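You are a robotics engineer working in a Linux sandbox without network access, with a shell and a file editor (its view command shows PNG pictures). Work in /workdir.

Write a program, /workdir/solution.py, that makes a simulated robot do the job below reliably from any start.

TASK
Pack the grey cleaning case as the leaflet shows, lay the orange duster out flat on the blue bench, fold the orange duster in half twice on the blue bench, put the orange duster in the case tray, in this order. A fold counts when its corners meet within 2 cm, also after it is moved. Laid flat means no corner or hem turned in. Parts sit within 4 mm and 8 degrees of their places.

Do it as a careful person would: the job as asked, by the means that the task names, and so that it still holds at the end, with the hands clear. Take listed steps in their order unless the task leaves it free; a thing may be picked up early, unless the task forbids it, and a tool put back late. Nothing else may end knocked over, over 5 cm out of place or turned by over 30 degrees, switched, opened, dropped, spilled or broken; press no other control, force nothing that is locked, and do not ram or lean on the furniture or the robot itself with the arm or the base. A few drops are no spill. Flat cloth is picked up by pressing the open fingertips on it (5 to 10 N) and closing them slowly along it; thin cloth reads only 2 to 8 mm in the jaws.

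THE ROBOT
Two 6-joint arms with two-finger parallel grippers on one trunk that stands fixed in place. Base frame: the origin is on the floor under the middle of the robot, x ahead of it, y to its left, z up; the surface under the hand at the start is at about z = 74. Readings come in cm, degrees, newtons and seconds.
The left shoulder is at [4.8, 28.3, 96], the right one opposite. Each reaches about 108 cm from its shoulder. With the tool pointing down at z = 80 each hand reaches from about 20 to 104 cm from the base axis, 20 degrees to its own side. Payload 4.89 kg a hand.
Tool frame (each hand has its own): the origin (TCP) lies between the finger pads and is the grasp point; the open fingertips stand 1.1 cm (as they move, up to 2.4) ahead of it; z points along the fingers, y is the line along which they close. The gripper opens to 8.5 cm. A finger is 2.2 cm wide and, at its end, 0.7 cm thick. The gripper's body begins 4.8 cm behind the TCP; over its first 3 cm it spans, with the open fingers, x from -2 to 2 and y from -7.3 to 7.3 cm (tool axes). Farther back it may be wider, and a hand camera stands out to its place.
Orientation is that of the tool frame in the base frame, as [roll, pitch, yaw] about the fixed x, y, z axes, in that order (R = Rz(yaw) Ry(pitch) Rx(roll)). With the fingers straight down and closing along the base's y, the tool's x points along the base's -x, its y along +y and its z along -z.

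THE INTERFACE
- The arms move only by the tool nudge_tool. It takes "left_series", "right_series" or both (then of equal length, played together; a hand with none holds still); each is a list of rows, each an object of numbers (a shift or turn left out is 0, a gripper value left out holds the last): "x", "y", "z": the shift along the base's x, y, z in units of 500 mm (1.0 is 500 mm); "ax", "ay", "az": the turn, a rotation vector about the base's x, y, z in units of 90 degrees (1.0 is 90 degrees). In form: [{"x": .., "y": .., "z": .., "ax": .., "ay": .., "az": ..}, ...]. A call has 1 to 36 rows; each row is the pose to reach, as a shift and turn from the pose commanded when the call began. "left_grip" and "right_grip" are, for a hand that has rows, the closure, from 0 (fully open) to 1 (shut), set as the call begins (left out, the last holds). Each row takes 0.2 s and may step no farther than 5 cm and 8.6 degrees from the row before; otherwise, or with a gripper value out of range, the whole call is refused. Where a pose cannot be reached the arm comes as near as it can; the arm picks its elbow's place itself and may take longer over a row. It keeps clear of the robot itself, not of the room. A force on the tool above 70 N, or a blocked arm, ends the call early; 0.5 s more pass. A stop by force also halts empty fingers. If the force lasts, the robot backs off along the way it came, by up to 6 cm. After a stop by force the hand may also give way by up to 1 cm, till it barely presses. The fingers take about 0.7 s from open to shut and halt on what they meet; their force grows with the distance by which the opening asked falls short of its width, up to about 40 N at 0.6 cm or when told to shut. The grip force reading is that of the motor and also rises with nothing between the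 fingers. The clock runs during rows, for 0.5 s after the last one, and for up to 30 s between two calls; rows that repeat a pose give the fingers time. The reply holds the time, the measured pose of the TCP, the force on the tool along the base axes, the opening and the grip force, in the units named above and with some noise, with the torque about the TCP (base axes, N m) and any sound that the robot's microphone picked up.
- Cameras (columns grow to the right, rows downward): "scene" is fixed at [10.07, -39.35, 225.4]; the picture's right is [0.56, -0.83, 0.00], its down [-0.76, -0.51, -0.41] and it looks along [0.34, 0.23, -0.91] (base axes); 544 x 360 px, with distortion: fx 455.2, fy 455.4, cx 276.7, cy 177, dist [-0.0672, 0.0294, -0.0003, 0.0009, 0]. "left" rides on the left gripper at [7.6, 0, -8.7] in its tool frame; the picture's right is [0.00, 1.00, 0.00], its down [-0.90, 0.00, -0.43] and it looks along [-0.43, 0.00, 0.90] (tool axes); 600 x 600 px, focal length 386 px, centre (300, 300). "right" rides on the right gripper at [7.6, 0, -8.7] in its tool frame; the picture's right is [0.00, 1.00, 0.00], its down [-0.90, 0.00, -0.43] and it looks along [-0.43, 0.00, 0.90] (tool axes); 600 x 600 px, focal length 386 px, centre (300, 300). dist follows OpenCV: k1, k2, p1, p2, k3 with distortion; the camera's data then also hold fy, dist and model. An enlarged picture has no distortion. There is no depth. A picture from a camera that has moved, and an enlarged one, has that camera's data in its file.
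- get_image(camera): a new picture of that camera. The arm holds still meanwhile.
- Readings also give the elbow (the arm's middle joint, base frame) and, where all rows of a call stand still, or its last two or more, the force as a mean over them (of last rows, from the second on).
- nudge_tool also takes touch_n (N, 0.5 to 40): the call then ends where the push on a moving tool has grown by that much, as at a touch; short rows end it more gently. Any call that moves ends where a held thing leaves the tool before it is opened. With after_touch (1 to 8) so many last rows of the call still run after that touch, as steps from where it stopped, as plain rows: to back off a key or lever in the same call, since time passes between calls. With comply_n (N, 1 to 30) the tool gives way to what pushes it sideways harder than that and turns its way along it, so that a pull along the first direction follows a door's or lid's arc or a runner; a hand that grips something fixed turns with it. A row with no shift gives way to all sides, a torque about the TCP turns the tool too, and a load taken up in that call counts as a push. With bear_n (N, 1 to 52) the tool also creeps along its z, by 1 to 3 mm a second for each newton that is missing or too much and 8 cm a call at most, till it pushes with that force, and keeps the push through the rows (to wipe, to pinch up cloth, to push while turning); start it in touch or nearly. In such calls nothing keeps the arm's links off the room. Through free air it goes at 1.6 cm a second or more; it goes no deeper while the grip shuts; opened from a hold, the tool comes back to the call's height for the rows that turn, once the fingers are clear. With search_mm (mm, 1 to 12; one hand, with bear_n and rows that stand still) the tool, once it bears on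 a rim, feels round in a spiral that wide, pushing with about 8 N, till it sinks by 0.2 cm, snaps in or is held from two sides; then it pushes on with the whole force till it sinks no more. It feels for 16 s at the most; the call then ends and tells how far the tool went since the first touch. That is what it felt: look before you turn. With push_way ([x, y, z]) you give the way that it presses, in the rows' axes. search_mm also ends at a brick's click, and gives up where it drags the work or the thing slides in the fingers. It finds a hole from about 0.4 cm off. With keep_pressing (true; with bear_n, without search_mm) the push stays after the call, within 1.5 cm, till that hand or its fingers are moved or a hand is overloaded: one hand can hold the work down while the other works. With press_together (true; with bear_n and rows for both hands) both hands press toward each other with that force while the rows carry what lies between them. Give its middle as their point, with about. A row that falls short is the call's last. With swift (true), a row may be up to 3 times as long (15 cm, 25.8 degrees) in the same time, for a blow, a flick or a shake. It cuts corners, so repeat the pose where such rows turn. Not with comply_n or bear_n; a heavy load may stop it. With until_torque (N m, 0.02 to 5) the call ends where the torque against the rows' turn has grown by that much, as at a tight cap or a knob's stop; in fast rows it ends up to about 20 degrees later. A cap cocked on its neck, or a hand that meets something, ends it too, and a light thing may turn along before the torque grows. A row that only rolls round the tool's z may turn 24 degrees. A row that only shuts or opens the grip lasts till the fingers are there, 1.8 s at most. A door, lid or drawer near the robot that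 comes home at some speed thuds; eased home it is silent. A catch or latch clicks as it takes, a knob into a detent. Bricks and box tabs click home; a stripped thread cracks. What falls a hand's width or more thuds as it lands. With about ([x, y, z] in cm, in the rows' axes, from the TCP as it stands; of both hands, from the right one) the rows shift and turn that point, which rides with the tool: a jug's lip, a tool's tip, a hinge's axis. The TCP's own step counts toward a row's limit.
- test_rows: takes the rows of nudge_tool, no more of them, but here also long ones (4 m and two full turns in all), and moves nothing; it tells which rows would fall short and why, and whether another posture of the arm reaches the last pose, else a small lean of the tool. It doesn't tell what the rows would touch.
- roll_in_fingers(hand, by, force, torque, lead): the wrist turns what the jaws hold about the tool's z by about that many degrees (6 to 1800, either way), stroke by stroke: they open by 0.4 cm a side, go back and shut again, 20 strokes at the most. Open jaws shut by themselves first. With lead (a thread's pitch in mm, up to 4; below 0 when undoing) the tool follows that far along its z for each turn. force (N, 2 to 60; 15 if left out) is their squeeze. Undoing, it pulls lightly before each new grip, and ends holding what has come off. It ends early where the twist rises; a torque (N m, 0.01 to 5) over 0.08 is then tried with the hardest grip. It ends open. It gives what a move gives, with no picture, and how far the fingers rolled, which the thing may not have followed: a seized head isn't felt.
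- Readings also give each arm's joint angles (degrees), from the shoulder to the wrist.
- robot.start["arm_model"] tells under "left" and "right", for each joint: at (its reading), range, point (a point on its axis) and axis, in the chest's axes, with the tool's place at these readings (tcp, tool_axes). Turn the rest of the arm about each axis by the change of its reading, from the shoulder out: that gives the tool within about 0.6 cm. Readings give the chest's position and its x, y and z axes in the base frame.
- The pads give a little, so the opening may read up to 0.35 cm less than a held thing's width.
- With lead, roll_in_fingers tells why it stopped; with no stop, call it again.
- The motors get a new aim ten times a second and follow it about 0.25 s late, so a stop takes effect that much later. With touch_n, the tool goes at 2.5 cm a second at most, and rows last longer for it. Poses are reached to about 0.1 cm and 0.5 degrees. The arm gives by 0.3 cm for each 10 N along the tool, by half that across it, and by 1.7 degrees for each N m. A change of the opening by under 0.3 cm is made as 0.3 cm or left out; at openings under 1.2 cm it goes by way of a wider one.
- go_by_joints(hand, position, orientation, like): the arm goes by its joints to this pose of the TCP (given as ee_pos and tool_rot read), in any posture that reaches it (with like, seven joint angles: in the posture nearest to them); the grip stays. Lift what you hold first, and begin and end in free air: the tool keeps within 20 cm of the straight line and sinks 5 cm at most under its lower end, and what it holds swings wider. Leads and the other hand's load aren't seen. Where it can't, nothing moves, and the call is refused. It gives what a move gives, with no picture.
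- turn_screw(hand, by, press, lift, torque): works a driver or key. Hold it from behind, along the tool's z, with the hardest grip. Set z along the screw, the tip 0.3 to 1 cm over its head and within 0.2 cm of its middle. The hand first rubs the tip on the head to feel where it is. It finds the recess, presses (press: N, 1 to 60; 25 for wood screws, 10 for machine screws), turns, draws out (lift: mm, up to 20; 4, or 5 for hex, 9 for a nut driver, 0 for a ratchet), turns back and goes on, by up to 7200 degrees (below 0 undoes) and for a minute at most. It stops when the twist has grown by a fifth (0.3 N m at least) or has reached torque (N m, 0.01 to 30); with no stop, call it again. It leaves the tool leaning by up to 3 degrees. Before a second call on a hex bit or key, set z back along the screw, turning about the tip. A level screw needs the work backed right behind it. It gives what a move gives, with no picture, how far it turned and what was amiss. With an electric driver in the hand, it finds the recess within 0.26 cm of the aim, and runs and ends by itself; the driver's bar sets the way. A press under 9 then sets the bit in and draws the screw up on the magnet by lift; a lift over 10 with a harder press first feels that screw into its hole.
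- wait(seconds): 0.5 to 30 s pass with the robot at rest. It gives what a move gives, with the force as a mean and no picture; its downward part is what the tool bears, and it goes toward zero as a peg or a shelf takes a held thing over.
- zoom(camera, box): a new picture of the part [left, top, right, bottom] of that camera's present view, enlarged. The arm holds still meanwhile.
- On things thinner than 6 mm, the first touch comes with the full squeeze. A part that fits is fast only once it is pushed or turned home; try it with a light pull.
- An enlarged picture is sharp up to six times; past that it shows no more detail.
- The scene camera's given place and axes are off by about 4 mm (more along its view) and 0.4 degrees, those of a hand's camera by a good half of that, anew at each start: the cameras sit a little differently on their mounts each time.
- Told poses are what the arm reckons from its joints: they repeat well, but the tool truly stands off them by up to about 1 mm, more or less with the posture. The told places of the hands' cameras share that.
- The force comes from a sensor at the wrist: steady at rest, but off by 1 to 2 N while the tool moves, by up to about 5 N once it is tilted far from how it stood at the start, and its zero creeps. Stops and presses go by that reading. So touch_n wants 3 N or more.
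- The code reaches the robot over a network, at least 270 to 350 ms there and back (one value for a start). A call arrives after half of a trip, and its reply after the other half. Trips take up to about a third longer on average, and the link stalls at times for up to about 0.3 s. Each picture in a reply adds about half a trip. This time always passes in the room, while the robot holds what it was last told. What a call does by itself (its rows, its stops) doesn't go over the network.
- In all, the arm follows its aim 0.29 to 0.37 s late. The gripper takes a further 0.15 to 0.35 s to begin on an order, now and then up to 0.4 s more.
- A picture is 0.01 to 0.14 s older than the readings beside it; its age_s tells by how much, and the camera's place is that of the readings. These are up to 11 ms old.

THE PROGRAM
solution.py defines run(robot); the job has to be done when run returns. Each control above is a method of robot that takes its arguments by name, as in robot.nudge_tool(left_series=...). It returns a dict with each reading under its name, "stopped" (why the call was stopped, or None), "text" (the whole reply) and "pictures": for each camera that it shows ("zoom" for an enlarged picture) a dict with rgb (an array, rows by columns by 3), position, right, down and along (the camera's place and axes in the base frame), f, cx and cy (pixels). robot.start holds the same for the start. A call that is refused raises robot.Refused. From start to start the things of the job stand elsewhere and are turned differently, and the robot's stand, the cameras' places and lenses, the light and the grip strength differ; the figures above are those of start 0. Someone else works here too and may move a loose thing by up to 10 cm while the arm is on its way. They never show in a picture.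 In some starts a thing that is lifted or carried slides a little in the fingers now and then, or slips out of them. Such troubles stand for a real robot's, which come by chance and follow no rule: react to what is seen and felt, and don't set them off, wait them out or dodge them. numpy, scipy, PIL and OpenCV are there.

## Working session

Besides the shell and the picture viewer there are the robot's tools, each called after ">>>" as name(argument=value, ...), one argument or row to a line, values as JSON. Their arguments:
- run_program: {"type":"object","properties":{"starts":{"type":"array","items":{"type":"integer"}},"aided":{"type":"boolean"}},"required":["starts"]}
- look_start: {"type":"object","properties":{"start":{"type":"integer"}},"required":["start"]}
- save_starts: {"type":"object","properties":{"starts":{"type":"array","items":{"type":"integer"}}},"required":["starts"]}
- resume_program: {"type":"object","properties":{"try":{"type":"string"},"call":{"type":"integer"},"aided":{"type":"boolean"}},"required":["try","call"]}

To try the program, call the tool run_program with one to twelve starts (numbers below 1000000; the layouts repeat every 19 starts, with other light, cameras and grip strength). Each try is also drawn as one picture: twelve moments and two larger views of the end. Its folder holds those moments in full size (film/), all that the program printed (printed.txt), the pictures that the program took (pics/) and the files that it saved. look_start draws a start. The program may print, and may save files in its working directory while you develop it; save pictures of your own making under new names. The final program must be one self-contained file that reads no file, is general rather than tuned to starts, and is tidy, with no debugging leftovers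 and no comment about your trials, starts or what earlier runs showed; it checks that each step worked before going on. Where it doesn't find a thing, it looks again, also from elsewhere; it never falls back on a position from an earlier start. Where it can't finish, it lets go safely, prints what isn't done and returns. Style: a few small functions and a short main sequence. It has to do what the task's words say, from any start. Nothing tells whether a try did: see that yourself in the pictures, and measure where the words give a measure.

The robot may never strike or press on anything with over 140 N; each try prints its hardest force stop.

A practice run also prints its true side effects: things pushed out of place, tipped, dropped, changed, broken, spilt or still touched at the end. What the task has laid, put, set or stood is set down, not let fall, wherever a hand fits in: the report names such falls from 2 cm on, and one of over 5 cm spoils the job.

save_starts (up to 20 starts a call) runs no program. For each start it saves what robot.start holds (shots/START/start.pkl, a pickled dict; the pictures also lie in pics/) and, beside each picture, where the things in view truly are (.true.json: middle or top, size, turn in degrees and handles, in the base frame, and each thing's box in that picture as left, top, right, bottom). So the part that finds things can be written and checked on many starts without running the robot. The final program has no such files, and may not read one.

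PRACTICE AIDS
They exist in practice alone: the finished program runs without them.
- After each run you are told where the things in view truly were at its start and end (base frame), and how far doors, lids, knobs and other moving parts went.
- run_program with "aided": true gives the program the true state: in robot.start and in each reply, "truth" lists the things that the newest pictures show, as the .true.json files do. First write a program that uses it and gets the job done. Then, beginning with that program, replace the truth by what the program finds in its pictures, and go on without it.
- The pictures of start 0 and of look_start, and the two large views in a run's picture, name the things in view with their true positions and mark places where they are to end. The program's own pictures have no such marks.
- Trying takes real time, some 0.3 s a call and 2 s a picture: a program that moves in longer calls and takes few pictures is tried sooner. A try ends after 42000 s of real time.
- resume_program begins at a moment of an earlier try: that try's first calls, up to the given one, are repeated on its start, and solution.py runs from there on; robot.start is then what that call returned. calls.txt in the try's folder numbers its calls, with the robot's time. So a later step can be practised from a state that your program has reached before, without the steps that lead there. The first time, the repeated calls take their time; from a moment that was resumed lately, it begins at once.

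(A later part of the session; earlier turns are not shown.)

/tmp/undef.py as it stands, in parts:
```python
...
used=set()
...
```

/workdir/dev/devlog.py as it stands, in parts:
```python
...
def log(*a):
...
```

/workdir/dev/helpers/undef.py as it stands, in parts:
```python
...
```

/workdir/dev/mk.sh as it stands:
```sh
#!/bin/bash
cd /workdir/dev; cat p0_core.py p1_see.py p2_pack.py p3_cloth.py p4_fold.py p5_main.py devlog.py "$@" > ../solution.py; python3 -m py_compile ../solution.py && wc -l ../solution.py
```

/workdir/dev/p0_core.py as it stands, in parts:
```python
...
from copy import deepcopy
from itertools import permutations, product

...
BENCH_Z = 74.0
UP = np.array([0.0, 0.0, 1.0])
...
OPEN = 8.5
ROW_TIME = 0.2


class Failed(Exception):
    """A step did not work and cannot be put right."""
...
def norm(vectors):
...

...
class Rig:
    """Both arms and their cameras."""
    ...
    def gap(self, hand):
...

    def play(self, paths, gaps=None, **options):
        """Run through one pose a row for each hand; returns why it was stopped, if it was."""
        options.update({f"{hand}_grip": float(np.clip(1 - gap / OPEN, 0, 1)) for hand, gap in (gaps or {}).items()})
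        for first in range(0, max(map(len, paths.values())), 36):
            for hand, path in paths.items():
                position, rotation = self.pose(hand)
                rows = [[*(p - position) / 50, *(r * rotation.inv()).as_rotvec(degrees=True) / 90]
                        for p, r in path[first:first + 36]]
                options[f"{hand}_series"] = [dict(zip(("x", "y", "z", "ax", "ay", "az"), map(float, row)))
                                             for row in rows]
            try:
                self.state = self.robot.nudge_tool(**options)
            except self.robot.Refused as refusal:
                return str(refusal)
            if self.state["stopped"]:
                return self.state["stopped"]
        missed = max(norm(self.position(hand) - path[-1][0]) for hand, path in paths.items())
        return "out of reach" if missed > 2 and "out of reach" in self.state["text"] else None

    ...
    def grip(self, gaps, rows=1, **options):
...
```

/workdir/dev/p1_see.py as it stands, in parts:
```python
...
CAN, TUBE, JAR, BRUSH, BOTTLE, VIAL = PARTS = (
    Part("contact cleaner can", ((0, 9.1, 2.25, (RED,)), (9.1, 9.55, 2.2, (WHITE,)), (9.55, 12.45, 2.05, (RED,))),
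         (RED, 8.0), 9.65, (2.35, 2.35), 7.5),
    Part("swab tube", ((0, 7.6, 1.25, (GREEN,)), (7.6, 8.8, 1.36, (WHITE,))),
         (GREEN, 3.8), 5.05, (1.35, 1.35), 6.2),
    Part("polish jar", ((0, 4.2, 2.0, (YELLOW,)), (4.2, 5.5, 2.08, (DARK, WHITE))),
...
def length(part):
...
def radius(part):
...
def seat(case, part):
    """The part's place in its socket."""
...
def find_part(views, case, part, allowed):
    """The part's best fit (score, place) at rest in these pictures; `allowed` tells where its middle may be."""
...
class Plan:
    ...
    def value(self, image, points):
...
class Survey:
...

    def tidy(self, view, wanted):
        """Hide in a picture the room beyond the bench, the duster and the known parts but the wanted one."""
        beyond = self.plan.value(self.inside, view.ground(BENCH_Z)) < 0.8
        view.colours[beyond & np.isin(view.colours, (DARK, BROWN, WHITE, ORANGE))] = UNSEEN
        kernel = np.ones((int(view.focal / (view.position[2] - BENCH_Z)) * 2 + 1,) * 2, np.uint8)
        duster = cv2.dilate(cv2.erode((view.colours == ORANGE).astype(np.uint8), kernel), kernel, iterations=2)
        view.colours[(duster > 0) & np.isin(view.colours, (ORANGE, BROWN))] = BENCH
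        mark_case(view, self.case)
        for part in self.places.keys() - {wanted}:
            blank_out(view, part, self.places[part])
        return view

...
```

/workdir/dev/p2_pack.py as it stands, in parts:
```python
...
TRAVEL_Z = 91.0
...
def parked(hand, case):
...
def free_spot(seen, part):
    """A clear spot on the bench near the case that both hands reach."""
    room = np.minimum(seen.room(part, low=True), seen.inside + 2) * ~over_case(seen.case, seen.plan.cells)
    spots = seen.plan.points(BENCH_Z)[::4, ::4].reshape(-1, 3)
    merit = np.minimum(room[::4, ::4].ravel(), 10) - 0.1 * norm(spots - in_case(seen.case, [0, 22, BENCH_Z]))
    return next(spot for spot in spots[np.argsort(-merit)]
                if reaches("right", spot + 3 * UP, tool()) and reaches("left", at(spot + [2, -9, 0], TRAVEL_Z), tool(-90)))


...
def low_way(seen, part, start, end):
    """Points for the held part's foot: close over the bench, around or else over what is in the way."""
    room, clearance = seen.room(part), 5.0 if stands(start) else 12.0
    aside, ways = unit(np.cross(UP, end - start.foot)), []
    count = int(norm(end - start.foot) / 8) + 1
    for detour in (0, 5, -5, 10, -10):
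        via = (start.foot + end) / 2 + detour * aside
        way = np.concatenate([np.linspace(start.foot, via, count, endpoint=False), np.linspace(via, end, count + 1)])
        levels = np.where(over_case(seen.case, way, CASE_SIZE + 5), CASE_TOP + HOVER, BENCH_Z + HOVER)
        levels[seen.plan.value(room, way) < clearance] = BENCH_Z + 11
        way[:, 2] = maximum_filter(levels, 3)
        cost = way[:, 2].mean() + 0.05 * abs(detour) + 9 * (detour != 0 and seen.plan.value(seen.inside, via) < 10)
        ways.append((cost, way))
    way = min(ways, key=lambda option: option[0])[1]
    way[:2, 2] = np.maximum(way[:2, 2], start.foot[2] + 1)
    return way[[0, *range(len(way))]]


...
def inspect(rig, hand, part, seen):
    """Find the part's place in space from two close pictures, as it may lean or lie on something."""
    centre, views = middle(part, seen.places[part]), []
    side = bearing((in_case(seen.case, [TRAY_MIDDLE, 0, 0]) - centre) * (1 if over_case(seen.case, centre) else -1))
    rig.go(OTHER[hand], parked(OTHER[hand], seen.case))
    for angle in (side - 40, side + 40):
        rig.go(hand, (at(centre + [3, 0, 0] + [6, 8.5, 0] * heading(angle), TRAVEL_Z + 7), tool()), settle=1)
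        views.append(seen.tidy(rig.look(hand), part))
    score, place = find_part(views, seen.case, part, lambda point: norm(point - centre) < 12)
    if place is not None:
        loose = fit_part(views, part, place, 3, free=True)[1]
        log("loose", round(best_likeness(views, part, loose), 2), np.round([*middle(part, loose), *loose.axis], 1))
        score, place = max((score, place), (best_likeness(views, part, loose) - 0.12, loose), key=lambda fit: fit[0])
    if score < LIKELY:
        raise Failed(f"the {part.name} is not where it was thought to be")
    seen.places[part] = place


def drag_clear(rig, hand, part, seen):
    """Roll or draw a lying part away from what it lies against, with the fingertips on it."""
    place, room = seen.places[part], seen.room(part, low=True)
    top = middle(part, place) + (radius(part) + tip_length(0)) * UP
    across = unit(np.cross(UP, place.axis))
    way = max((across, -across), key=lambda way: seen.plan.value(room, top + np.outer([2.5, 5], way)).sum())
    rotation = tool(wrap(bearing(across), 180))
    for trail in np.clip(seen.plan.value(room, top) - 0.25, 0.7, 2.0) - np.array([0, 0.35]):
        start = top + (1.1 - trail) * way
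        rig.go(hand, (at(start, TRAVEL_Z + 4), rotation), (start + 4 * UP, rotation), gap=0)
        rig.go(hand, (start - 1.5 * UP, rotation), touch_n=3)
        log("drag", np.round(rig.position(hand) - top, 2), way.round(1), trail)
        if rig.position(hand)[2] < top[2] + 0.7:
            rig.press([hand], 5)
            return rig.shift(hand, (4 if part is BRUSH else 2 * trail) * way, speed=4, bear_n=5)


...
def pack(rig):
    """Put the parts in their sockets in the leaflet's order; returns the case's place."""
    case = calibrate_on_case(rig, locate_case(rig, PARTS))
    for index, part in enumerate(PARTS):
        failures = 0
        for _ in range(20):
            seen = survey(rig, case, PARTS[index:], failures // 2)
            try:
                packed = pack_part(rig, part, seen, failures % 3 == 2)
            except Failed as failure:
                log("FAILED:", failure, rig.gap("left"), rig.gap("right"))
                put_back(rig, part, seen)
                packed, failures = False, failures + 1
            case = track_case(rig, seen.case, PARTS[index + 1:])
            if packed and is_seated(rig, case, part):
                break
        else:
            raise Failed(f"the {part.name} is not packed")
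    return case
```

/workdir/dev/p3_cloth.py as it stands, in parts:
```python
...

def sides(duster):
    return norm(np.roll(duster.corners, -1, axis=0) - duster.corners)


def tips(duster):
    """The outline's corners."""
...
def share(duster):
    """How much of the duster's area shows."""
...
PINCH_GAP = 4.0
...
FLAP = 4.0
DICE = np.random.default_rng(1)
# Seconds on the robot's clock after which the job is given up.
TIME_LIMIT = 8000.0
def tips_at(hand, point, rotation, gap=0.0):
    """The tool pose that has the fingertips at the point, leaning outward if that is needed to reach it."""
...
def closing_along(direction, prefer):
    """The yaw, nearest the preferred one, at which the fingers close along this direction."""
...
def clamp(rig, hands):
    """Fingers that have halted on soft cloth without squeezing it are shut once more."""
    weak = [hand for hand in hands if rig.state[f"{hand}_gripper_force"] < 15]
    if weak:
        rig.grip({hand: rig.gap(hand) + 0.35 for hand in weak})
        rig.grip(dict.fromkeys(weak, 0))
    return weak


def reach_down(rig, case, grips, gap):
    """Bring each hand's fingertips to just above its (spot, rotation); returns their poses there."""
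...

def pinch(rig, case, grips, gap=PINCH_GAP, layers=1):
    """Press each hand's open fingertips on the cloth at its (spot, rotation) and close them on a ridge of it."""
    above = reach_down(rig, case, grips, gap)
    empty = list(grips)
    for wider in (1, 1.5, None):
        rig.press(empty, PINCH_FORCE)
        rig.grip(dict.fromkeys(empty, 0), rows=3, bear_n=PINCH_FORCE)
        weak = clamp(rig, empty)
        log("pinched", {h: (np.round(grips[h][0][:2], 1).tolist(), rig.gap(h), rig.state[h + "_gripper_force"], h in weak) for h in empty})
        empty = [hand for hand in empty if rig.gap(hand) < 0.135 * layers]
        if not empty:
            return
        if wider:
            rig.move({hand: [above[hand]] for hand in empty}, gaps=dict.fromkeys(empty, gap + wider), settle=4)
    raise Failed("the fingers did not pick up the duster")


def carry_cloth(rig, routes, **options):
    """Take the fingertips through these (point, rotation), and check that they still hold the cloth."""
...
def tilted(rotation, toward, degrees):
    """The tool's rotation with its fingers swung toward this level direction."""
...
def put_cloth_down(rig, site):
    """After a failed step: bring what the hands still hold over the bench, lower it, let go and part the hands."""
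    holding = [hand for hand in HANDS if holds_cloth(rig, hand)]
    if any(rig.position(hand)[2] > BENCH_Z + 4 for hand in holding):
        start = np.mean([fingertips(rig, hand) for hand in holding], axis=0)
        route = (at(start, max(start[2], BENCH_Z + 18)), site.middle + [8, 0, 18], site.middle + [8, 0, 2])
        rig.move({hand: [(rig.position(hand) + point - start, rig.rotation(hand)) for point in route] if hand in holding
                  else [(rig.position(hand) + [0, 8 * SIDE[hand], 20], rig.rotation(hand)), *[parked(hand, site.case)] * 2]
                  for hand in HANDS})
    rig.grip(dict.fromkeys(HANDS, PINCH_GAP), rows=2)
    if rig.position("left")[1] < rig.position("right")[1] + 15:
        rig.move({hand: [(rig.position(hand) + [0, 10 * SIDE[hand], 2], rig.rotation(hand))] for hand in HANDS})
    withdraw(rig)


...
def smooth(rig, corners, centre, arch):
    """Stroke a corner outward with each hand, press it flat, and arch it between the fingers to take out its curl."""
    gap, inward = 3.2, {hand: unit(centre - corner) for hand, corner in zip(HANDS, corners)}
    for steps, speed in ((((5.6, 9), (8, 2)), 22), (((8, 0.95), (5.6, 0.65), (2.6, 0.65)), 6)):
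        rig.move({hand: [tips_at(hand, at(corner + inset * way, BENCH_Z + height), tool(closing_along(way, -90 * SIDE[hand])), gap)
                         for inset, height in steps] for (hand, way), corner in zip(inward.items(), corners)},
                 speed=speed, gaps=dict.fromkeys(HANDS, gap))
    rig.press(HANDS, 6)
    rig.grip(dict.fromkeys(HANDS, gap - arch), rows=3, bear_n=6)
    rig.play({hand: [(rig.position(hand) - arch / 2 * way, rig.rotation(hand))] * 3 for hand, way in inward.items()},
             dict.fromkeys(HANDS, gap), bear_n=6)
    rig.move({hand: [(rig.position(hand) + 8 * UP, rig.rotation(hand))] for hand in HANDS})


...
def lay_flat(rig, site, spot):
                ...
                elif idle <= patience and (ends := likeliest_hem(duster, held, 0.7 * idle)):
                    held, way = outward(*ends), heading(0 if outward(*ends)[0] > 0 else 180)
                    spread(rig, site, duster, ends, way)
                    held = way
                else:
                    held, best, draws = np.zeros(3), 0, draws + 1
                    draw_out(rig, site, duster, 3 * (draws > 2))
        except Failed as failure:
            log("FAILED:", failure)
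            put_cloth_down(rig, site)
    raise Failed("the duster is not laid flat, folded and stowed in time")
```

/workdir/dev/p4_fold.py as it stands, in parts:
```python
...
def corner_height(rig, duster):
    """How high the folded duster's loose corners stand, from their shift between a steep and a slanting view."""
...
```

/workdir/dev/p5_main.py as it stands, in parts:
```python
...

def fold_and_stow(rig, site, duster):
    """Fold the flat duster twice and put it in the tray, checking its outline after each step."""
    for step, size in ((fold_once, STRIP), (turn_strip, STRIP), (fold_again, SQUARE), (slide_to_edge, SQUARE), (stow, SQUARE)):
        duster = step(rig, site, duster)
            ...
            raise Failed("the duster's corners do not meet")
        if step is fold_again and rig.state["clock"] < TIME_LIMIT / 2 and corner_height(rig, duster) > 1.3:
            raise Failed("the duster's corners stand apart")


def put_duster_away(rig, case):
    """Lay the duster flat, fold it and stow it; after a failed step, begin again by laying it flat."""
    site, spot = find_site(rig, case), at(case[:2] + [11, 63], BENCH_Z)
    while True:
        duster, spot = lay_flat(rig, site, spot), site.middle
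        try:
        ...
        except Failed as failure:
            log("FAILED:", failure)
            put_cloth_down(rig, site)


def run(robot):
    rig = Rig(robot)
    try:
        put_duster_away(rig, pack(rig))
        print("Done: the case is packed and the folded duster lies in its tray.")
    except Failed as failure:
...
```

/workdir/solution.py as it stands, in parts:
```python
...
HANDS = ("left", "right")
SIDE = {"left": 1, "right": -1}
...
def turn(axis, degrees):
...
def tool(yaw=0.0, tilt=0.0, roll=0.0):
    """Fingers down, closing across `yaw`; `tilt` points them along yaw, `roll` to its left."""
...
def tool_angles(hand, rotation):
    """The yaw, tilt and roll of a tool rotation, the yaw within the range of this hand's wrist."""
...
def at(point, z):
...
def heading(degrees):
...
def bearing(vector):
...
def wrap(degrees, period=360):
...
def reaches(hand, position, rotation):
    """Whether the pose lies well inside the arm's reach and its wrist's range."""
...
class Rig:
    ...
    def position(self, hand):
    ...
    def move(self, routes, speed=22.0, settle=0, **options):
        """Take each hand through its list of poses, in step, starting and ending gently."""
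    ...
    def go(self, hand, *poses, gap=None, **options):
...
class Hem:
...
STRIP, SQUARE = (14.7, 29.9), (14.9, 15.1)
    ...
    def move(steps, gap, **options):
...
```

```bash
cd /workdir/runs; python3 - <<'E'
import glob,re
rows=[]
for d in sorted(glob.glob('0[78]*_start*')):
    try: L=open(d+'/log.txt').read().splitlines()
    except: continue
    h=two=None
    for l in L:
        if m:=re.search(r'REC \d+ two ([\d.]+)',l): two=float(m[1]); h=None
        if m:=re.search(r'corner height ([-\d.]+)',l): h=float(m[1])
        if (m:=re.search(r'REC \d+ tray ([\d.]+)',l)) and two is not None: rows.append((two,h,float(m[1]),d)); two=None
for r in sorted(rows,key=lambda r:r[0]): print(r,end='; ')
print(len(rows))
E
for d in 081_start*; do echo $d $(tail -1 $d/log.txt | cut -c1-30); done
```

```text
(0.5, None, 0.6, '077_start79'); (0.6, 0.84, 0.7, '078_start93'); (0.7, None, 0.7, '073_start61'); (0.7, None, 2.7, '073_start66'); (0.7, None, 0.7, '077_start76'); (0.7, None, 0.7, '077_start84'); (0.7, 0.85, 0.8, '078_start95'); (0.8, None, 0.9, '073_start75'); (0.8, None, 1.0, '077_start78'); (0.9, None, 1.2, '077_start83'); (0.9, None, 1.2, '077_start85'); (0.9, None, 1.0, '077_start86'); (0.9, 0.87, 1.2, '078_start94'); (0.9, 1.35, 0.7, '078_start96'); (0.9, 0.9, 0.6, '078_start97'); (0.9, 0.9, 0.8, '081_start12'); (0.9, 0.83, 0.7, '081_start14'); (1.0, 1.27, 1.3, '078_start99'); (1.0, 1.14, 1.1, '081_start16'); (1.0, 0.92, 1.1, '081_start21'); (1.1, None, 1.0, '071_start5'); (1.1, None, 1.1, '072_start39'); (1.1, None, 1.1, '073_start57'); (1.1, None, 0.8, '077_start80'); (1.1, 1.25, 1.3, '081_start13'); (1.2, None, 1.1, '073_start63'); (1.2, None, 1.3, '075_start60'); (1.2, 0.93, 1.1, '078_start88'); (1.2, 0.85, 1.3, '078_start90'); (1.3, None, 1.3, '071_start18');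 (1.3, None, 1.0, '073_start58'); (1.3, None, 1.5, '073_start59'); (1.3, None, 1.7, '073_start68'); (1.3, None, 1.7, '077_start81'); (1.3, None, 2.1, '077_start87'); (1.3, 1.16, 1.2, '078_start98'); (1.3, 1.01, 1.5, '081_start17'); (1.4, None, 7.0, '072_start44'); (1.4, None, 1.3, '073_start69'); (1.4, 0.97, 1.6, '078_start89'); (1.4, 1.27, 1.4, '081_start15'); (1.4, 1.2, 1.6, '081_start28'); (1.5, None, 1.6, '072_start43'); (1.6, None, 1.9, '072_start0'); (1.6, None, 7.3, '072_start49'); (1.6, None, 1.9, '072_start55'); (1.6, None, 1.3, '073_start68'); (1.6, 1.16, 1.6, '081_start25'); (1.7, None, 1.9, '072_start39'); (1.7, None, 1.6, '072_start46'); (1.8, None, 2.2, '071_start11'); (1.8, None, 1.5, '071_start6'); (1.8, None, 1.5, '073_start59'); (1.8, None, 2.3, '073_start60'); (1.8, None, 1.6, '073_start66'); (1.9, None, 2.0, '073_start62'); (2.0, None, 1.8, '073_start60'); (2.0, None, 2.2, '077_start77'); (2.0, None, 2.0, '077_start82'); (2.1, None, 2.6, '072_start41'); (2.1, 1.4, 2.1, '078_start91'); (2.2, None, 2.4, '072_start56'); (2.3, None, 2.4, '081_start30'); (2.4, None, 7.0, '072_start50'); (2.5, None, 2.7, '072_start44'); (2.6, None, 4.2, '072_start47'); (2.7, None, 2.6, '072_start56'); (3.3, None, 3.2, '071_start8'); (6.6, None, 7.8, '072_start0'); 69
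081_start12 [1094s #454 r2382] END
081_start13 [1110s #453 r2973] END
081_start14 [1242s #522 r2467] END
081_start15 [1430s #601 r2748] END
081_start16 [4077s #1621 r13017] END
081_start17 [1142s #477 r2893] END
081_start18 [1188s #513 r1244] END
081_start21 [1109s #454 r2433] END
081_start23 [1417s #627 r1390] END
081_start25 [1459s #598 r3150] END
081_start28 [2006s #792 r4773] END
081_start30 [4092s #1590 r13170] END
```

```bash
cd /workdir/dev; python3 - <<'E'
def sub(f,a,b):
    s=open(f).read(); assert s.count(a)==1,(f,a,s.count(a)); open(f,'w').write(s.replace(a,b))
sub('p0_core.py',"from itertools import permutations, product","from itertools import count, permutations, product")
sub('p0_core.py',"ROW_TIME = 0.2\n","ROW_TIME = 0.2\n# Varies a choice when a step has to be repeated.\nDICE = np.random.default_rng(1)\n")
sub('p3_cloth.py',"DICE = np.random.default_rng(1)\n","")
sub('p2_pack.py',"    for angle in (side - 40, side + 40):\n","    for angle in side + DICE.uniform(-15, 15) + np.array([-40, 40]):\n")
sub('p2_pack.py',"(start + 4 * UP, rotation), gap=0)","(start + (length(part) - radius(part) + 1) * UP, rotation), gap=0)")
sub('p2_pack.py',"""        levels[seen.plan.value(room, way) < clearance] = BENCH_Z + 11
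""","""        levels[seen.plan.value(room, way) < clearance] = BENCH_Z + 11
        if part is not CAN:
            levels[norm((way - seat(seen.case, CAN).foot)[:, :2]) < clearance + radius(CAN)] = BENCH_Z + 15.5
""")
sub('p3_cloth.py',"def pinch(rig, case, grips, gap=PINCH_GAP, layers=1):","def pinch(rig, case, grips):")
sub('p3_cloth.py',"    above = reach_down(rig, case, grips, gap)\n","    above = reach_down(rig, case, grips, PINCH_GAP)\n")
sub('p3_cloth.py',"        weak = clamp(rig, empty)\n","        clamp(rig, empty)\n")
sub('p3_cloth.py',", h in weak) for h",") for h")
sub('p3_cloth.py',"< 0.135 * layers]","< 0.135]")
sub('p3_cloth.py',"dict.fromkeys(empty, gap + wider)","dict.fromkeys(empty, PINCH_GAP + wider)")
sub('p3_cloth.py',"        rig.grip(dict.fromkeys(weak, 0))\n    return weak\n","        rig.grip(dict.fromkeys(weak, 0))\n")
sub('p5_main.py','''def fold_and_stow(rig, site, duster):
    """Fold the flat duster twice and put it in the tray, checking its outline after each step."""''','''def fold_and_stow(rig, site, duster, corner_limits):
    """Fold the flat duster twice and put it in the tray, checking its outline after each step."""''')
sub('p5_main.py',"rig.state[\"clock\"] < TIME_LIMIT / 2 and corner_height(rig, duster) > 1.3:","corner_height(rig, duster) > next(corner_limits):")
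sub('p5_main.py',"""    while True:
""","""    corner_limits = count(1.3, 0.15)
    while True:
""")
sub('p5_main.py',"fold_and_stow(rig, site, duster)\n        except","fold_and_stow(rig, site, duster, corner_limits)\n        except")
E
grep -n "count" p*.py | grep -v "counts" | cut -c1-170; grep -n "pinch(" p*.py | cut -c1-150
```

```text
p0_core.py:8:from itertools import count, permutations, product
p0_core.py:80:def ring(count):
p0_core.py:81:    angles = np.arange(count) * 2 * np.pi / count
p0_core.py:253:        for leg, count in enumerate(rows):
p0_core.py:254:            ease_in = [0.4] if leg == 0 and count > 1 else []
p0_core.py:255:            ease_out = [0.6, 0.25] if leg == len(rows) - 1 and count > 1 else []
p0_core.py:256:            steps = np.array(ease_in + [1.0] * max(int(np.ceil(count - sum(ease_in + ease_out))), 1) + ease_out)
p1_see.py:332:    count, labels, stats, _ = cv2.connectedComponentsWithStats(mask.astype(np.uint8))
p1_see.py:333:    return labels == 1 + np.argmax(stats[1:, cv2.CC_STAT_AREA]) if count > 1 else mask
p2_pack.py:155:    count = int(norm(end - start.foot) / 8) + 1
p2_pack.py:158:        way = np.concatenate([np.linspace(start.foot, via, count, endpoint=False), np.linspace(via, end, count + 1)])
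p5_main.py:18:    corner_limits = count(1.3, 0.15)
p3_cloth.py:156:def pinch(rig, case, grips):
p3_cloth.py:257:    pinch(rig, site.case, {hand: (spot, tool(yaw))})
p3_cloth.py:312:    pinch(rig, site.case, facing_grips(left, right, 2.3))
p4_fold.py:24:    pinch(rig, site.case, facing_grips(*side_middles(duster, heading(90)), 1.8))
```

```bash
cd /workdir/dev; sed -i 's/from itertools import count, permutations/from itertools import permutations/' p0_core.py
sed -i 's/corner_limits = count(1.3, 0.15)/corner_limits = iter(np.arange(1.3, 9, 0.15))/' p5_main.py
python3 - <<'E'
def sub(f,a,b):
    s=open(f).read(); assert s.count(a)==1,(f,a,s.count(a)); open(f,'w').write(s.replace(a,b))
sub('p5_main.py','''after a failed step, begin again by laying it flat."""''','''after a failed step, begin again by laying it flat.

    Handling curls the corners, so they may stand a little higher each time that they are measured.
    """''')
E
cat > final.py <<'E'
import re
src="".join(open(f"/workdir/dev/{n}.py").read() for n in ("p0_core","p1_see","p2_pack","p3_cloth","p4_fold","p5_main"))
out=[]
for line in src.splitlines():
    s=line.strip(); pad=line[:len(line)-len(line.lstrip())]
    if s.startswith('log("FAILED:"'): out.append(pad+'report(rig, f"Trying again: {failure}.")')
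    elif s.startswith("log(") or re.match(r"if .*: log\(",s): continue
    else: out.append(line)
text=re.sub(r"\n+(# -{20,})",r"\n\n\n\1","\n".join(out))+"\n"
assert "log(" not in text.replace("np.log(","") and "truth" not in text
open("/workdir/solution.py","w").write(text)
E
grep -n "print(" p*.py; awk 'length>125{print FILENAME": "FNR": "length}' p0*.py p1*.py p2*.py p3*.py p4*.py p5*.py | wc -l
```

```text
p1_see.py:402:    def footprint(self, part):
p1_see.py:409:            taken |= self.footprint(other)
p5_main.py:35:        print("Done: the case is packed and the folded duster lies in its tray.")
p5_main.py:37:        print(f"Not done: {failure}.")
16
```

```bash
cd /workdir/dev; python3 - <<'E'
def sub(f,a,b,n=1):
    s=open(f).read(); assert s.count(a)==n,(f,a,s.count(a)); open(f,'w').write(s.replace(a,b))
sub('p0_core.py','''    def play(self, paths''','''    def report(self, failure):
        print(f"After {self.state['clock']:.0f} s, {failure}; trying again.")

    def play(self, paths''')
sub('p2_pack.py','''rig.gap("left"), rig.gap("right"))
''','''rig.gap("left"), rig.gap("right"))
                rig.report(failure)
''')
for f in ('p3_cloth.py','p5_main.py'):
    sub(f,'''            log("FAILED:", failure)
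''','''            log("FAILED:", failure)
            rig.report(failure)
''')
sub('p5_main.py','''    rig = Rig(robot)
    try:
        put_duster_away(rig, pack(rig))
''','''    rig, undone = Rig(robot), "packing the case, and all that concerns the duster"
    try:
        case = pack(rig)
        undone = "laying out, folding and stowing the duster"
        put_duster_away(rig, case)
''')
sub('p5_main.py','print(f"Not done: {failure}.")','print(f"Not done: {undone}; {failure}.")')
sub('p3_cloth.py','"the duster is not laid flat, folded and stowed in time"','"the time is up"')
sub('final.py','''    if s.startswith('log("FAILED:"'): out.append(pad+'report(rig, f"Trying again: {failure}.")')
    elif s''','''    if s''')
E
python3 final.py; awk 'length>120{print FNR": "$0}' ../solution.py
```

```text
628:         return cv2.fillConvexPoly(np.zeros(self.cells.shape[:2], np.uint8), cv2.convexHull(index[:, ::-1].copy()), 1) > 0
690:             score, place = find_part(views, case, part, lambda point: plan.value(self.inside, point) > -1.5 and point[0] < 100)
815:     fingers = list(product((-0.6, 0.6), np.outer((1, -1), radius(part) + np.array([0.2, 0.8, 1.5, 3, 4.5])).ravel(), [0]))
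834:                 if reaches("right", spot + 3 * UP, tool()) and reaches("left", at(spot + [2, -9, 0], TRAVEL_Z), tool(-90)))
891:     turns = [tool(*angles) for angles in np.linspace(tool_angles(hand, rig.rotation(hand)), tool_angles(hand, rotation), len(way))]
979:         rig.go(hand, (at(start, TRAVEL_Z + 4), rotation), (start + (length(part) - radius(part) + 1) * UP, rotation), gap=0)
1029:     """Lower the held part till it touches, feel for the socket if it has stopped too high; returns where its foot is."""
1120: # outline: points 0.25 cm apart; frame: the smallest rectangle around it; corners: its points nearest the frame's. All anticlockwise.
1141:     frame = at(middle_xy, z) + turn("z", yaw).apply(np.array([[1, 1, 0], [-1, 1, 0], [-1, -1, 0], [1, -1, 0]]) * at(size, 0) / 2)
1150:     poses = {hand: (at(spot + [-0.11 * height, 0.1 * height * SIDE[hand], 0], BENCH_Z + height), tool()) for hand in HANDS}
1264:     if rig.move({hand: routes.get(hand, [parked(hand, case)] * 3) for hand in HANDS}, gaps=dict.fromkeys(grips, gap), settle=1):
1298:     """An edge of the duster that both hands have just pinched; `line` is the bearing from the right hand to the left."""
1302:         self.rig, self.middle, self.width, self.line = rig, (left + right) / 2, norm(left - right), bearing(left - right)
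1308:         steps = list(zip(points, *(np.broadcast_to(values, len(points)) for values in (self.line if lines is None else lines, tilts))))
1310:                                        tilted(turn("z", line) * rotation, heading(line + 90), tilt)) for point, line, tilt in steps]
1339:                   else [(rig.position(hand) + [0, 8 * SIDE[hand], 20], rig.rotation(hand)), *[parked(hand, site.case)] * 2]
1380:     shortness, sameness = np.interp(share(duster), (0.7, 0.9), (0.5, 2)), np.interp(again, (-1, 0.5, 0.8), (-1.5, 0.7, 5))
1381:     return -max(-shortness * span, 3 * (span - 0.8)) - bulge - sameness - 0.08 * (abs(first.angle - 90) + abs(second.angle - 90))
1439:     rig.move({hand: [tips_at(hand, spots[hand] + height * UP, tool(-45 * SIDE[hand])) if hand in spots else parked(hand, site.case)
1450:         rig.move({hand: [tips_at(hand, at(corner + inset * way, BENCH_Z + height), tool(closing_along(way, -90 * SIDE[hand])), gap)
1658:     for step, size in ((fold_once, STRIP), (turn_strip, STRIP), (fold_again, SQUARE), (slide_to_edge, SQUARE), (stow, SQUARE)):
```

```bash
cd /workdir/dev; python3 - <<'E'
def sub(f,a,b,n=1):
    s=open(f).read(); assert s.count(a)==n,(f,a,s.count(a)); open(f,'w').write(s.replace(a,b))
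f='p1_see.py'
sub(f,'''        return cv2.fillConvexPoly(np.zeros(self.cells.shape[:2], np.uint8), cv2.convexHull(index[:, ::-1].copy()), 1) > 0''',
'''        blank = np.zeros(self.cells.shape[:2], np.uint8)
        return cv2.fillConvexPoly(blank, cv2.convexHull(index[:, ::-1].copy()), 1) > 0''')
sub(f,'''find_part(views, case, part, lambda point: plan.value(self.inside, point) > -1.5 and point[0] < 100)''','''find_part(views, case, part, self.on_bench)''')
sub(f,'''    def tidy(self, view, wanted):''','''    def on_bench(self, point):
        return self.plan.value(self.inside, point) > -1.5 and point[0] < 100

    def tidy(self, view, wanted):''')
f='p2_pack.py'
sub(f,'''    fingers = list(product((-0.6, 0.6), np.outer((1, -1), radius(part) + np.array([0.2, 0.8, 1.5, 3, 4.5])).ravel(), [0]))''',
'''    beside = np.outer((1, -1), radius(part) + np.array([0.2, 0.8, 1.5, 3, 4.5])).ravel()
    fingers = list(product((-0.6, 0.6), beside, [0]))''')
sub(f,'''    return next(spot for spot in spots[np.argsort(-merit)]
                if reaches("right", spot + 3 * UP, tool()) and reaches(''','''    return next(spot for spot in spots[np.argsort(-merit)] if reaches("right", spot + 3 * UP, tool())
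                and reaches(''')
sub(f,'''    turns = [tool(*angles) for angles in np.linspace(tool_angles(hand, rig.rotation(hand)), tool_angles(hand, rotation), len(way))]''',
'''    first, last = tool_angles(hand, rig.rotation(hand)), tool_angles(hand, rotation)
    turns = [tool(*angles) for angles in np.linspace(first, last, len(way))]''')
sub(f,'''        rig.go(hand, (at(start, TRAVEL_Z + 4), rotation), (start + (length(part) - radius(part) + 1) * UP, rotation), gap=0)''',
'''        above = start + (length(part) - radius(part) + 1) * UP
        rig.go(hand, (at(start, TRAVEL_Z + 4), rotation), (above, rotation), gap=0)''')
sub(f,'''feel for the socket if it has stopped too high; returns where its foot is."""''','''and feel for the socket if that is too high; returns its foot's place."""''')
f='p3_cloth.py'
sub(f,'''the smallest rectangle around it; corners: its points nearest the frame's. All anticlockwise.''','''the smallest rectangle around it;
# corners: its points nearest the frame's. All run anticlockwise.''')
sub(f,'''    frame = at(middle_xy, z) + turn("z", yaw).apply(np.array([[1, 1, 0], [-1, 1, 0], [-1, -1, 0], [1, -1, 0]]) * at(size, 0) / 2)''',
'''    offsets = np.array([[1, 1, 0], [-1, 1, 0], [-1, -1, 0], [1, -1, 0]]) * at(size, 0) / 2
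    frame = at(middle_xy, z) + turn("z", yaw).apply(offsets)''')
sub(f,'''    poses = {hand: (at(spot + [-0.11 * height, 0.1 * height * SIDE[hand], 0], BENCH_Z + height), tool()) for hand in HANDS}''',
'''    poses = {hand: (at(spot + [-0.11 * height, 0.1 * height * SIDE[hand], 0], BENCH_Z + height), tool())
             for hand in HANDS}''')
sub(f,'''    if rig.move({hand: routes.get(hand, [parked(hand, case)] * 3) for hand in HANDS}, gaps=dict.fromkeys(grips, gap), settle=1):''',
'''    if rig.move({hand: routes.get(hand, [parked(hand, case)] * 3) for hand in HANDS},
                gaps=dict.fromkeys(grips, gap), settle=1):''')
sub(f,'''An edge of the duster that both hands have just pinched; `line` is the bearing from the right hand to the left.''','''An edge of the duster that both hands have just pinched; `line` is its bearing from right hand to left.''')
sub(f,'''        self.rig, self.middle, self.width, self.line = rig, (left + right) / 2, norm(left - right), bearing(left - right)
        self.line = 90 + wrap(self.line - 90)''','''        self.rig, self.middle, self.width = rig, (left + right) / 2, norm(left - right)
        self.line = 90 + wrap(bearing(left - right) - 90)''')
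sub(f,'''        steps = list(zip(points, *(np.broadcast_to(values, len(points)) for values in (self.line if lines is None else lines, tilts))))
        carry_cloth(self.rig, {hand: [(point + SIDE[hand] * self.width / 2 * heading(line),
                                       tilted(turn("z", line) * rotation, heading(line + 90), tilt)) for point, line, tilt in steps]
                               for hand, rotation in self.rotations.items()}, **options)''',
'''        lines = self.line if lines is None else lines
        steps = list(zip(points, np.broadcast_to(lines, len(points)), np.broadcast_to(tilts, len(points))))
        routes = {hand: [(point + SIDE[hand] * self.width / 2 * heading(line),
                          tilted(turn("z", line) * rotation, heading(line + 90), tilt)) for point, line, tilt in steps]
                  for hand, rotation in self.rotations.items()}
        carry_cloth(self.rig, routes, **options)''')
sub(f,'''        rig.move({hand: [(rig.position(hand) + point - start, rig.rotation(hand)) for point in route] if hand in holding
                  else [(rig.position(hand) + [0, 8 * SIDE[hand], 20], rig.rotation(hand)), *[parked(hand, site.case)] * 2]
                  for hand in HANDS})''','''        routes = {hand: [(rig.position(hand) + [0, 8 * SIDE[hand], 20], rig.rotation(hand)),
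                         *[parked(hand, site.case)] * 2] for hand in HANDS}
        for hand in holding:
            routes[hand] = [(rig.position(hand) + point - start, rig.rotation(hand)) for point in route]
        rig.move(routes)''')
sub(f,'''    shortness, sameness = np.interp(share(duster), (0.7, 0.9), (0.5, 2)), np.interp(again, (-1, 0.5, 0.8), (-1.5, 0.7, 5))
    return -max(-shortness * span, 3 * (span - 0.8)) - bulge - sameness - 0.08 * (abs(first.angle - 90) + abs(second.angle - 90))''',
'''    shortness = np.interp(share(duster), (0.7, 0.9), (0.5, 2))
    sameness = np.interp(again, (-1, 0.5, 0.8), (-1.5, 0.7, 5))
    skew = abs(first.angle - 90) + abs(second.angle - 90)
    return -max(-shortness * span, 3 * (span - 0.8)) - bulge - sameness - 0.08 * skew''')
sub(f,'''    rig.move({hand: [tips_at(hand, spots[hand] + height * UP, tool(-45 * SIDE[hand])) if hand in spots else parked(hand, site.case)
                     for height in (14, 1)] for hand in HANDS}, gaps=dict.fromkeys(spots, 0), settle=1)''',
'''    routes = {hand: [parked(hand, site.case)] * 2 for hand in HANDS}
    for hand, spot in spots.items():
        routes[hand] = [tips_at(hand, spot + height * UP, tool(-45 * SIDE[hand])) for height in (14, 1)]
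    rig.move(routes, gaps=dict.fromkeys(spots, 0), settle=1)''')
sub(f,'''    for steps, speed in ((((5.6, 9), (8, 2)), 22), (((8, 0.95), (5.6, 0.65), (2.6, 0.65)), 6)):
        rig.move({hand: [tips_at(hand, at(corner + inset * way, BENCH_Z + height), tool(closing_along(way, -90 * SIDE[hand])), gap)
''','''    rotations = {hand: tool(closing_along(way, -90 * SIDE[hand])) for hand, way in inward.items()}
    for steps, speed in ((((5.6, 9), (8, 2)), 22), (((8, 0.95), (5.6, 0.65), (2.6, 0.65)), 6)):
        rig.move({hand: [tips_at(hand, at(corner + inset * way, BENCH_Z + height), rotations[hand], gap)
''')
sub('p5_main.py','''    for step, size in ((fold_once, STRIP), (turn_strip, STRIP), (fold_again, SQUARE), (slide_to_edge, SQUARE), (stow, SQUARE)):
''','''    steps = (fold_once, STRIP), (turn_strip, STRIP), (fold_again, SQUARE), (slide_to_edge, SQUARE), (stow, SQUARE)
    for step, size in steps:
''')
E
python3 final.py; awk 'length>120{print FNR": "$0}' ../solution.py; python3 -m py_compile ../solution.py; python3 /tmp/undef.py ../solution.py; wc -l ../solution.py; grep -n "#" ../solution.py | cut -c1-150; python3 /tmp/oi4.py base vial; tail -45 ../solution.py
```

```text
unused local position in play
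unused local rotation in play
unused local times in move
unused local rows in grip
unused local position in hulls
unused local rotation in hulls
unused local extra in solids
unused local rim in solids
unused local size in solids
unused local level in likeness
unused local part in joint_likeness
unused local place in joint_likeness
unused local place in best_likeness
unused local shifts in best_likeness
unused local rest in guesses
unused local allowed in find_part
unused local start in fit_case
unused local z in colours
unused local along in trace
unused local spot in look_down
unused local height in look_down
unused local case in reach_down
unused local centre in reach_down
unused local above in pinch
unused local rotation in carry
unused local end in lay_route
unused local way in lay_route
unused local whim in draw_out
unused local held in likeliest_hem
unused local whim in likeliest_hem
unused local distance in draw_in
unused local centre in smooth
unused local rotations in smooth
unused local steps in smooth
unused local position in move
unused globals ['BOTTLE', 'JAR', 'TUBE', 'VIAL', 'run', 'sides']
1713 ../solution.py
23:# Varies a choice when a step has to be repeated.
31:# ---------------------------------------------------------------- geometry
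120:# ---------------------------------------------------------------- pictures
204:# ---------------------------------------------------------------- arms
314:# ---------------------------------------------------------------- the parts and the case
316:# sections: (from, to, radius, colours) up from the foot; mark: its telling colour and that colour's height;
317:# socket: its place along the row; hole: the socket's half widths; hold: the fingertips' height on it.
336:# The likeness from which a part counts as found, and from which it is worth a closer look.
339:# Where a part is: the middle of its foot and the direction to its cap.
725:# ---------------------------------------------------------------- packing
731:# Lookouts of the left and the right hand, from the case's middle.
1124:# ---------------------------------------------------------------- seeing the duster
1127:# outline: points 0.25 cm apart; frame: the smallest rectangle around it;
1128:# corners: its points nearest the frame's. All run anticlockwise.
1130:# A corner of the outline, the direction into the cloth from it, and its angle.
1132:# Where the duster is worked on: the middle of the clear bench that both hands reach, and the bench's edge before it.
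1225:# ---------------------------------------------------------------- handling the duster
1230:# How far from the cloth's edge it is pinched.
1232:# Seconds on the robot's clock after which the job is given up.
1519:# ---------------------------------------------------------------- folding
1521:# The frames of the duster folded once and twice.
1523:# How far the strip's end and the square's loose corners are slid out over the bench's edge, to be taken there.
1674:# ---------------------------------------------------------------- the job
base 0 of 16 mean 0.565 survey>6: 0
    if not over_case(case, duster.outline, TRAY_SIZE, TRAY_MIDDLE).all():
        raise Failed("the duster does not lie within the tray")
    return duster


# ---------------------------------------------------------------- the job

def fold_and_stow(rig, site, duster, corner_limits):
    """Fold the flat duster twice and put it in the tray, checking its outline after each step."""
    steps = (fold_once, STRIP), (turn_strip, STRIP), (fold_again, SQUARE), (slide_to_edge, SQUARE), (stow, SQUARE)
    for step, size in steps:
        duster = step(rig, site, duster)
        if not is_folded(duster, size):
            raise Failed("the duster's corners do not meet")
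        if step is fold_again and corner_height(rig, duster) > next(corner_limits):
            raise Failed("the duster's corners stand apart")


def put_duster_away(rig, case):
    """Lay the duster flat, fold it and stow it; after a failed step, begin again by laying it flat.

    Handling curls the corners, so they may stand a little higher each time that they are measured.
    """
    site, spot = find_site(rig, case), at(case[:2] + [11, 63], BENCH_Z)
    corner_limits = iter(np.arange(1.3, 9, 0.15))
    while True:
        duster, spot = lay_flat(rig, site, spot), site.middle
        try:
            return fold_and_stow(rig, site, duster, corner_limits)
        except Failed as failure:
            rig.report(failure)
            put_cloth_down(rig, site)


def run(robot):
    rig, undone = Rig(robot), "packing the case, and all that concerns the duster"
    try:
        case = pack(rig)
        undone = "laying out, folding and stowing the duster"
        put_duster_away(rig, case)
        print("Done: the case is packed and the folded duster lies in its tray.")
    except Failed as failure:
        print(f"Not done: {undone}; {failure}.")
    rig.grip({hand: min(rig.gap(hand) + 1.5, OPEN) for hand in HANDS}, rows=2)
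    withdraw(rig)
```

```bash
cd /workdir/dev; python3 - <<'E'
s=open('p3_cloth.py').read()
a='''def sides(duster):
    return norm(np.roll(duster.corners, -1, axis=0) - duster.corners)


'''
assert s.count(a)==1; open('p3_cloth.py','w').write(s.replace(a,'')); open('devlog.py','a').write('\n'+a)
E
python3 final.py; grep -n "[^_]sides(" ../solution.py; python3 /tmp/undef.py ../solution.py | grep -v "unused local"; cp ../solution.py final_c16a.txt; ls /workdir/runs | sed 's/.*start//' | sort -n | uniq | tr '\n' ' '
```

```text
unused globals ['BOTTLE', 'JAR', 'TUBE', 'VIAL', 'run']
0 1 2 3 4 5 6 7 8 9 10 11 12 13 14 15 16 17 18 19 20 21 23 24 25 26 27 28 30 32 34 36 39 40 41 43 44 46 47 49 50 55 56 57 58 59 60 61 62 63 66 68 69 74 75 76 77 78 79 80 81 82 83 84 85 86 87 88 89 90 91 92 93 94 95 96 97 98 99 
```

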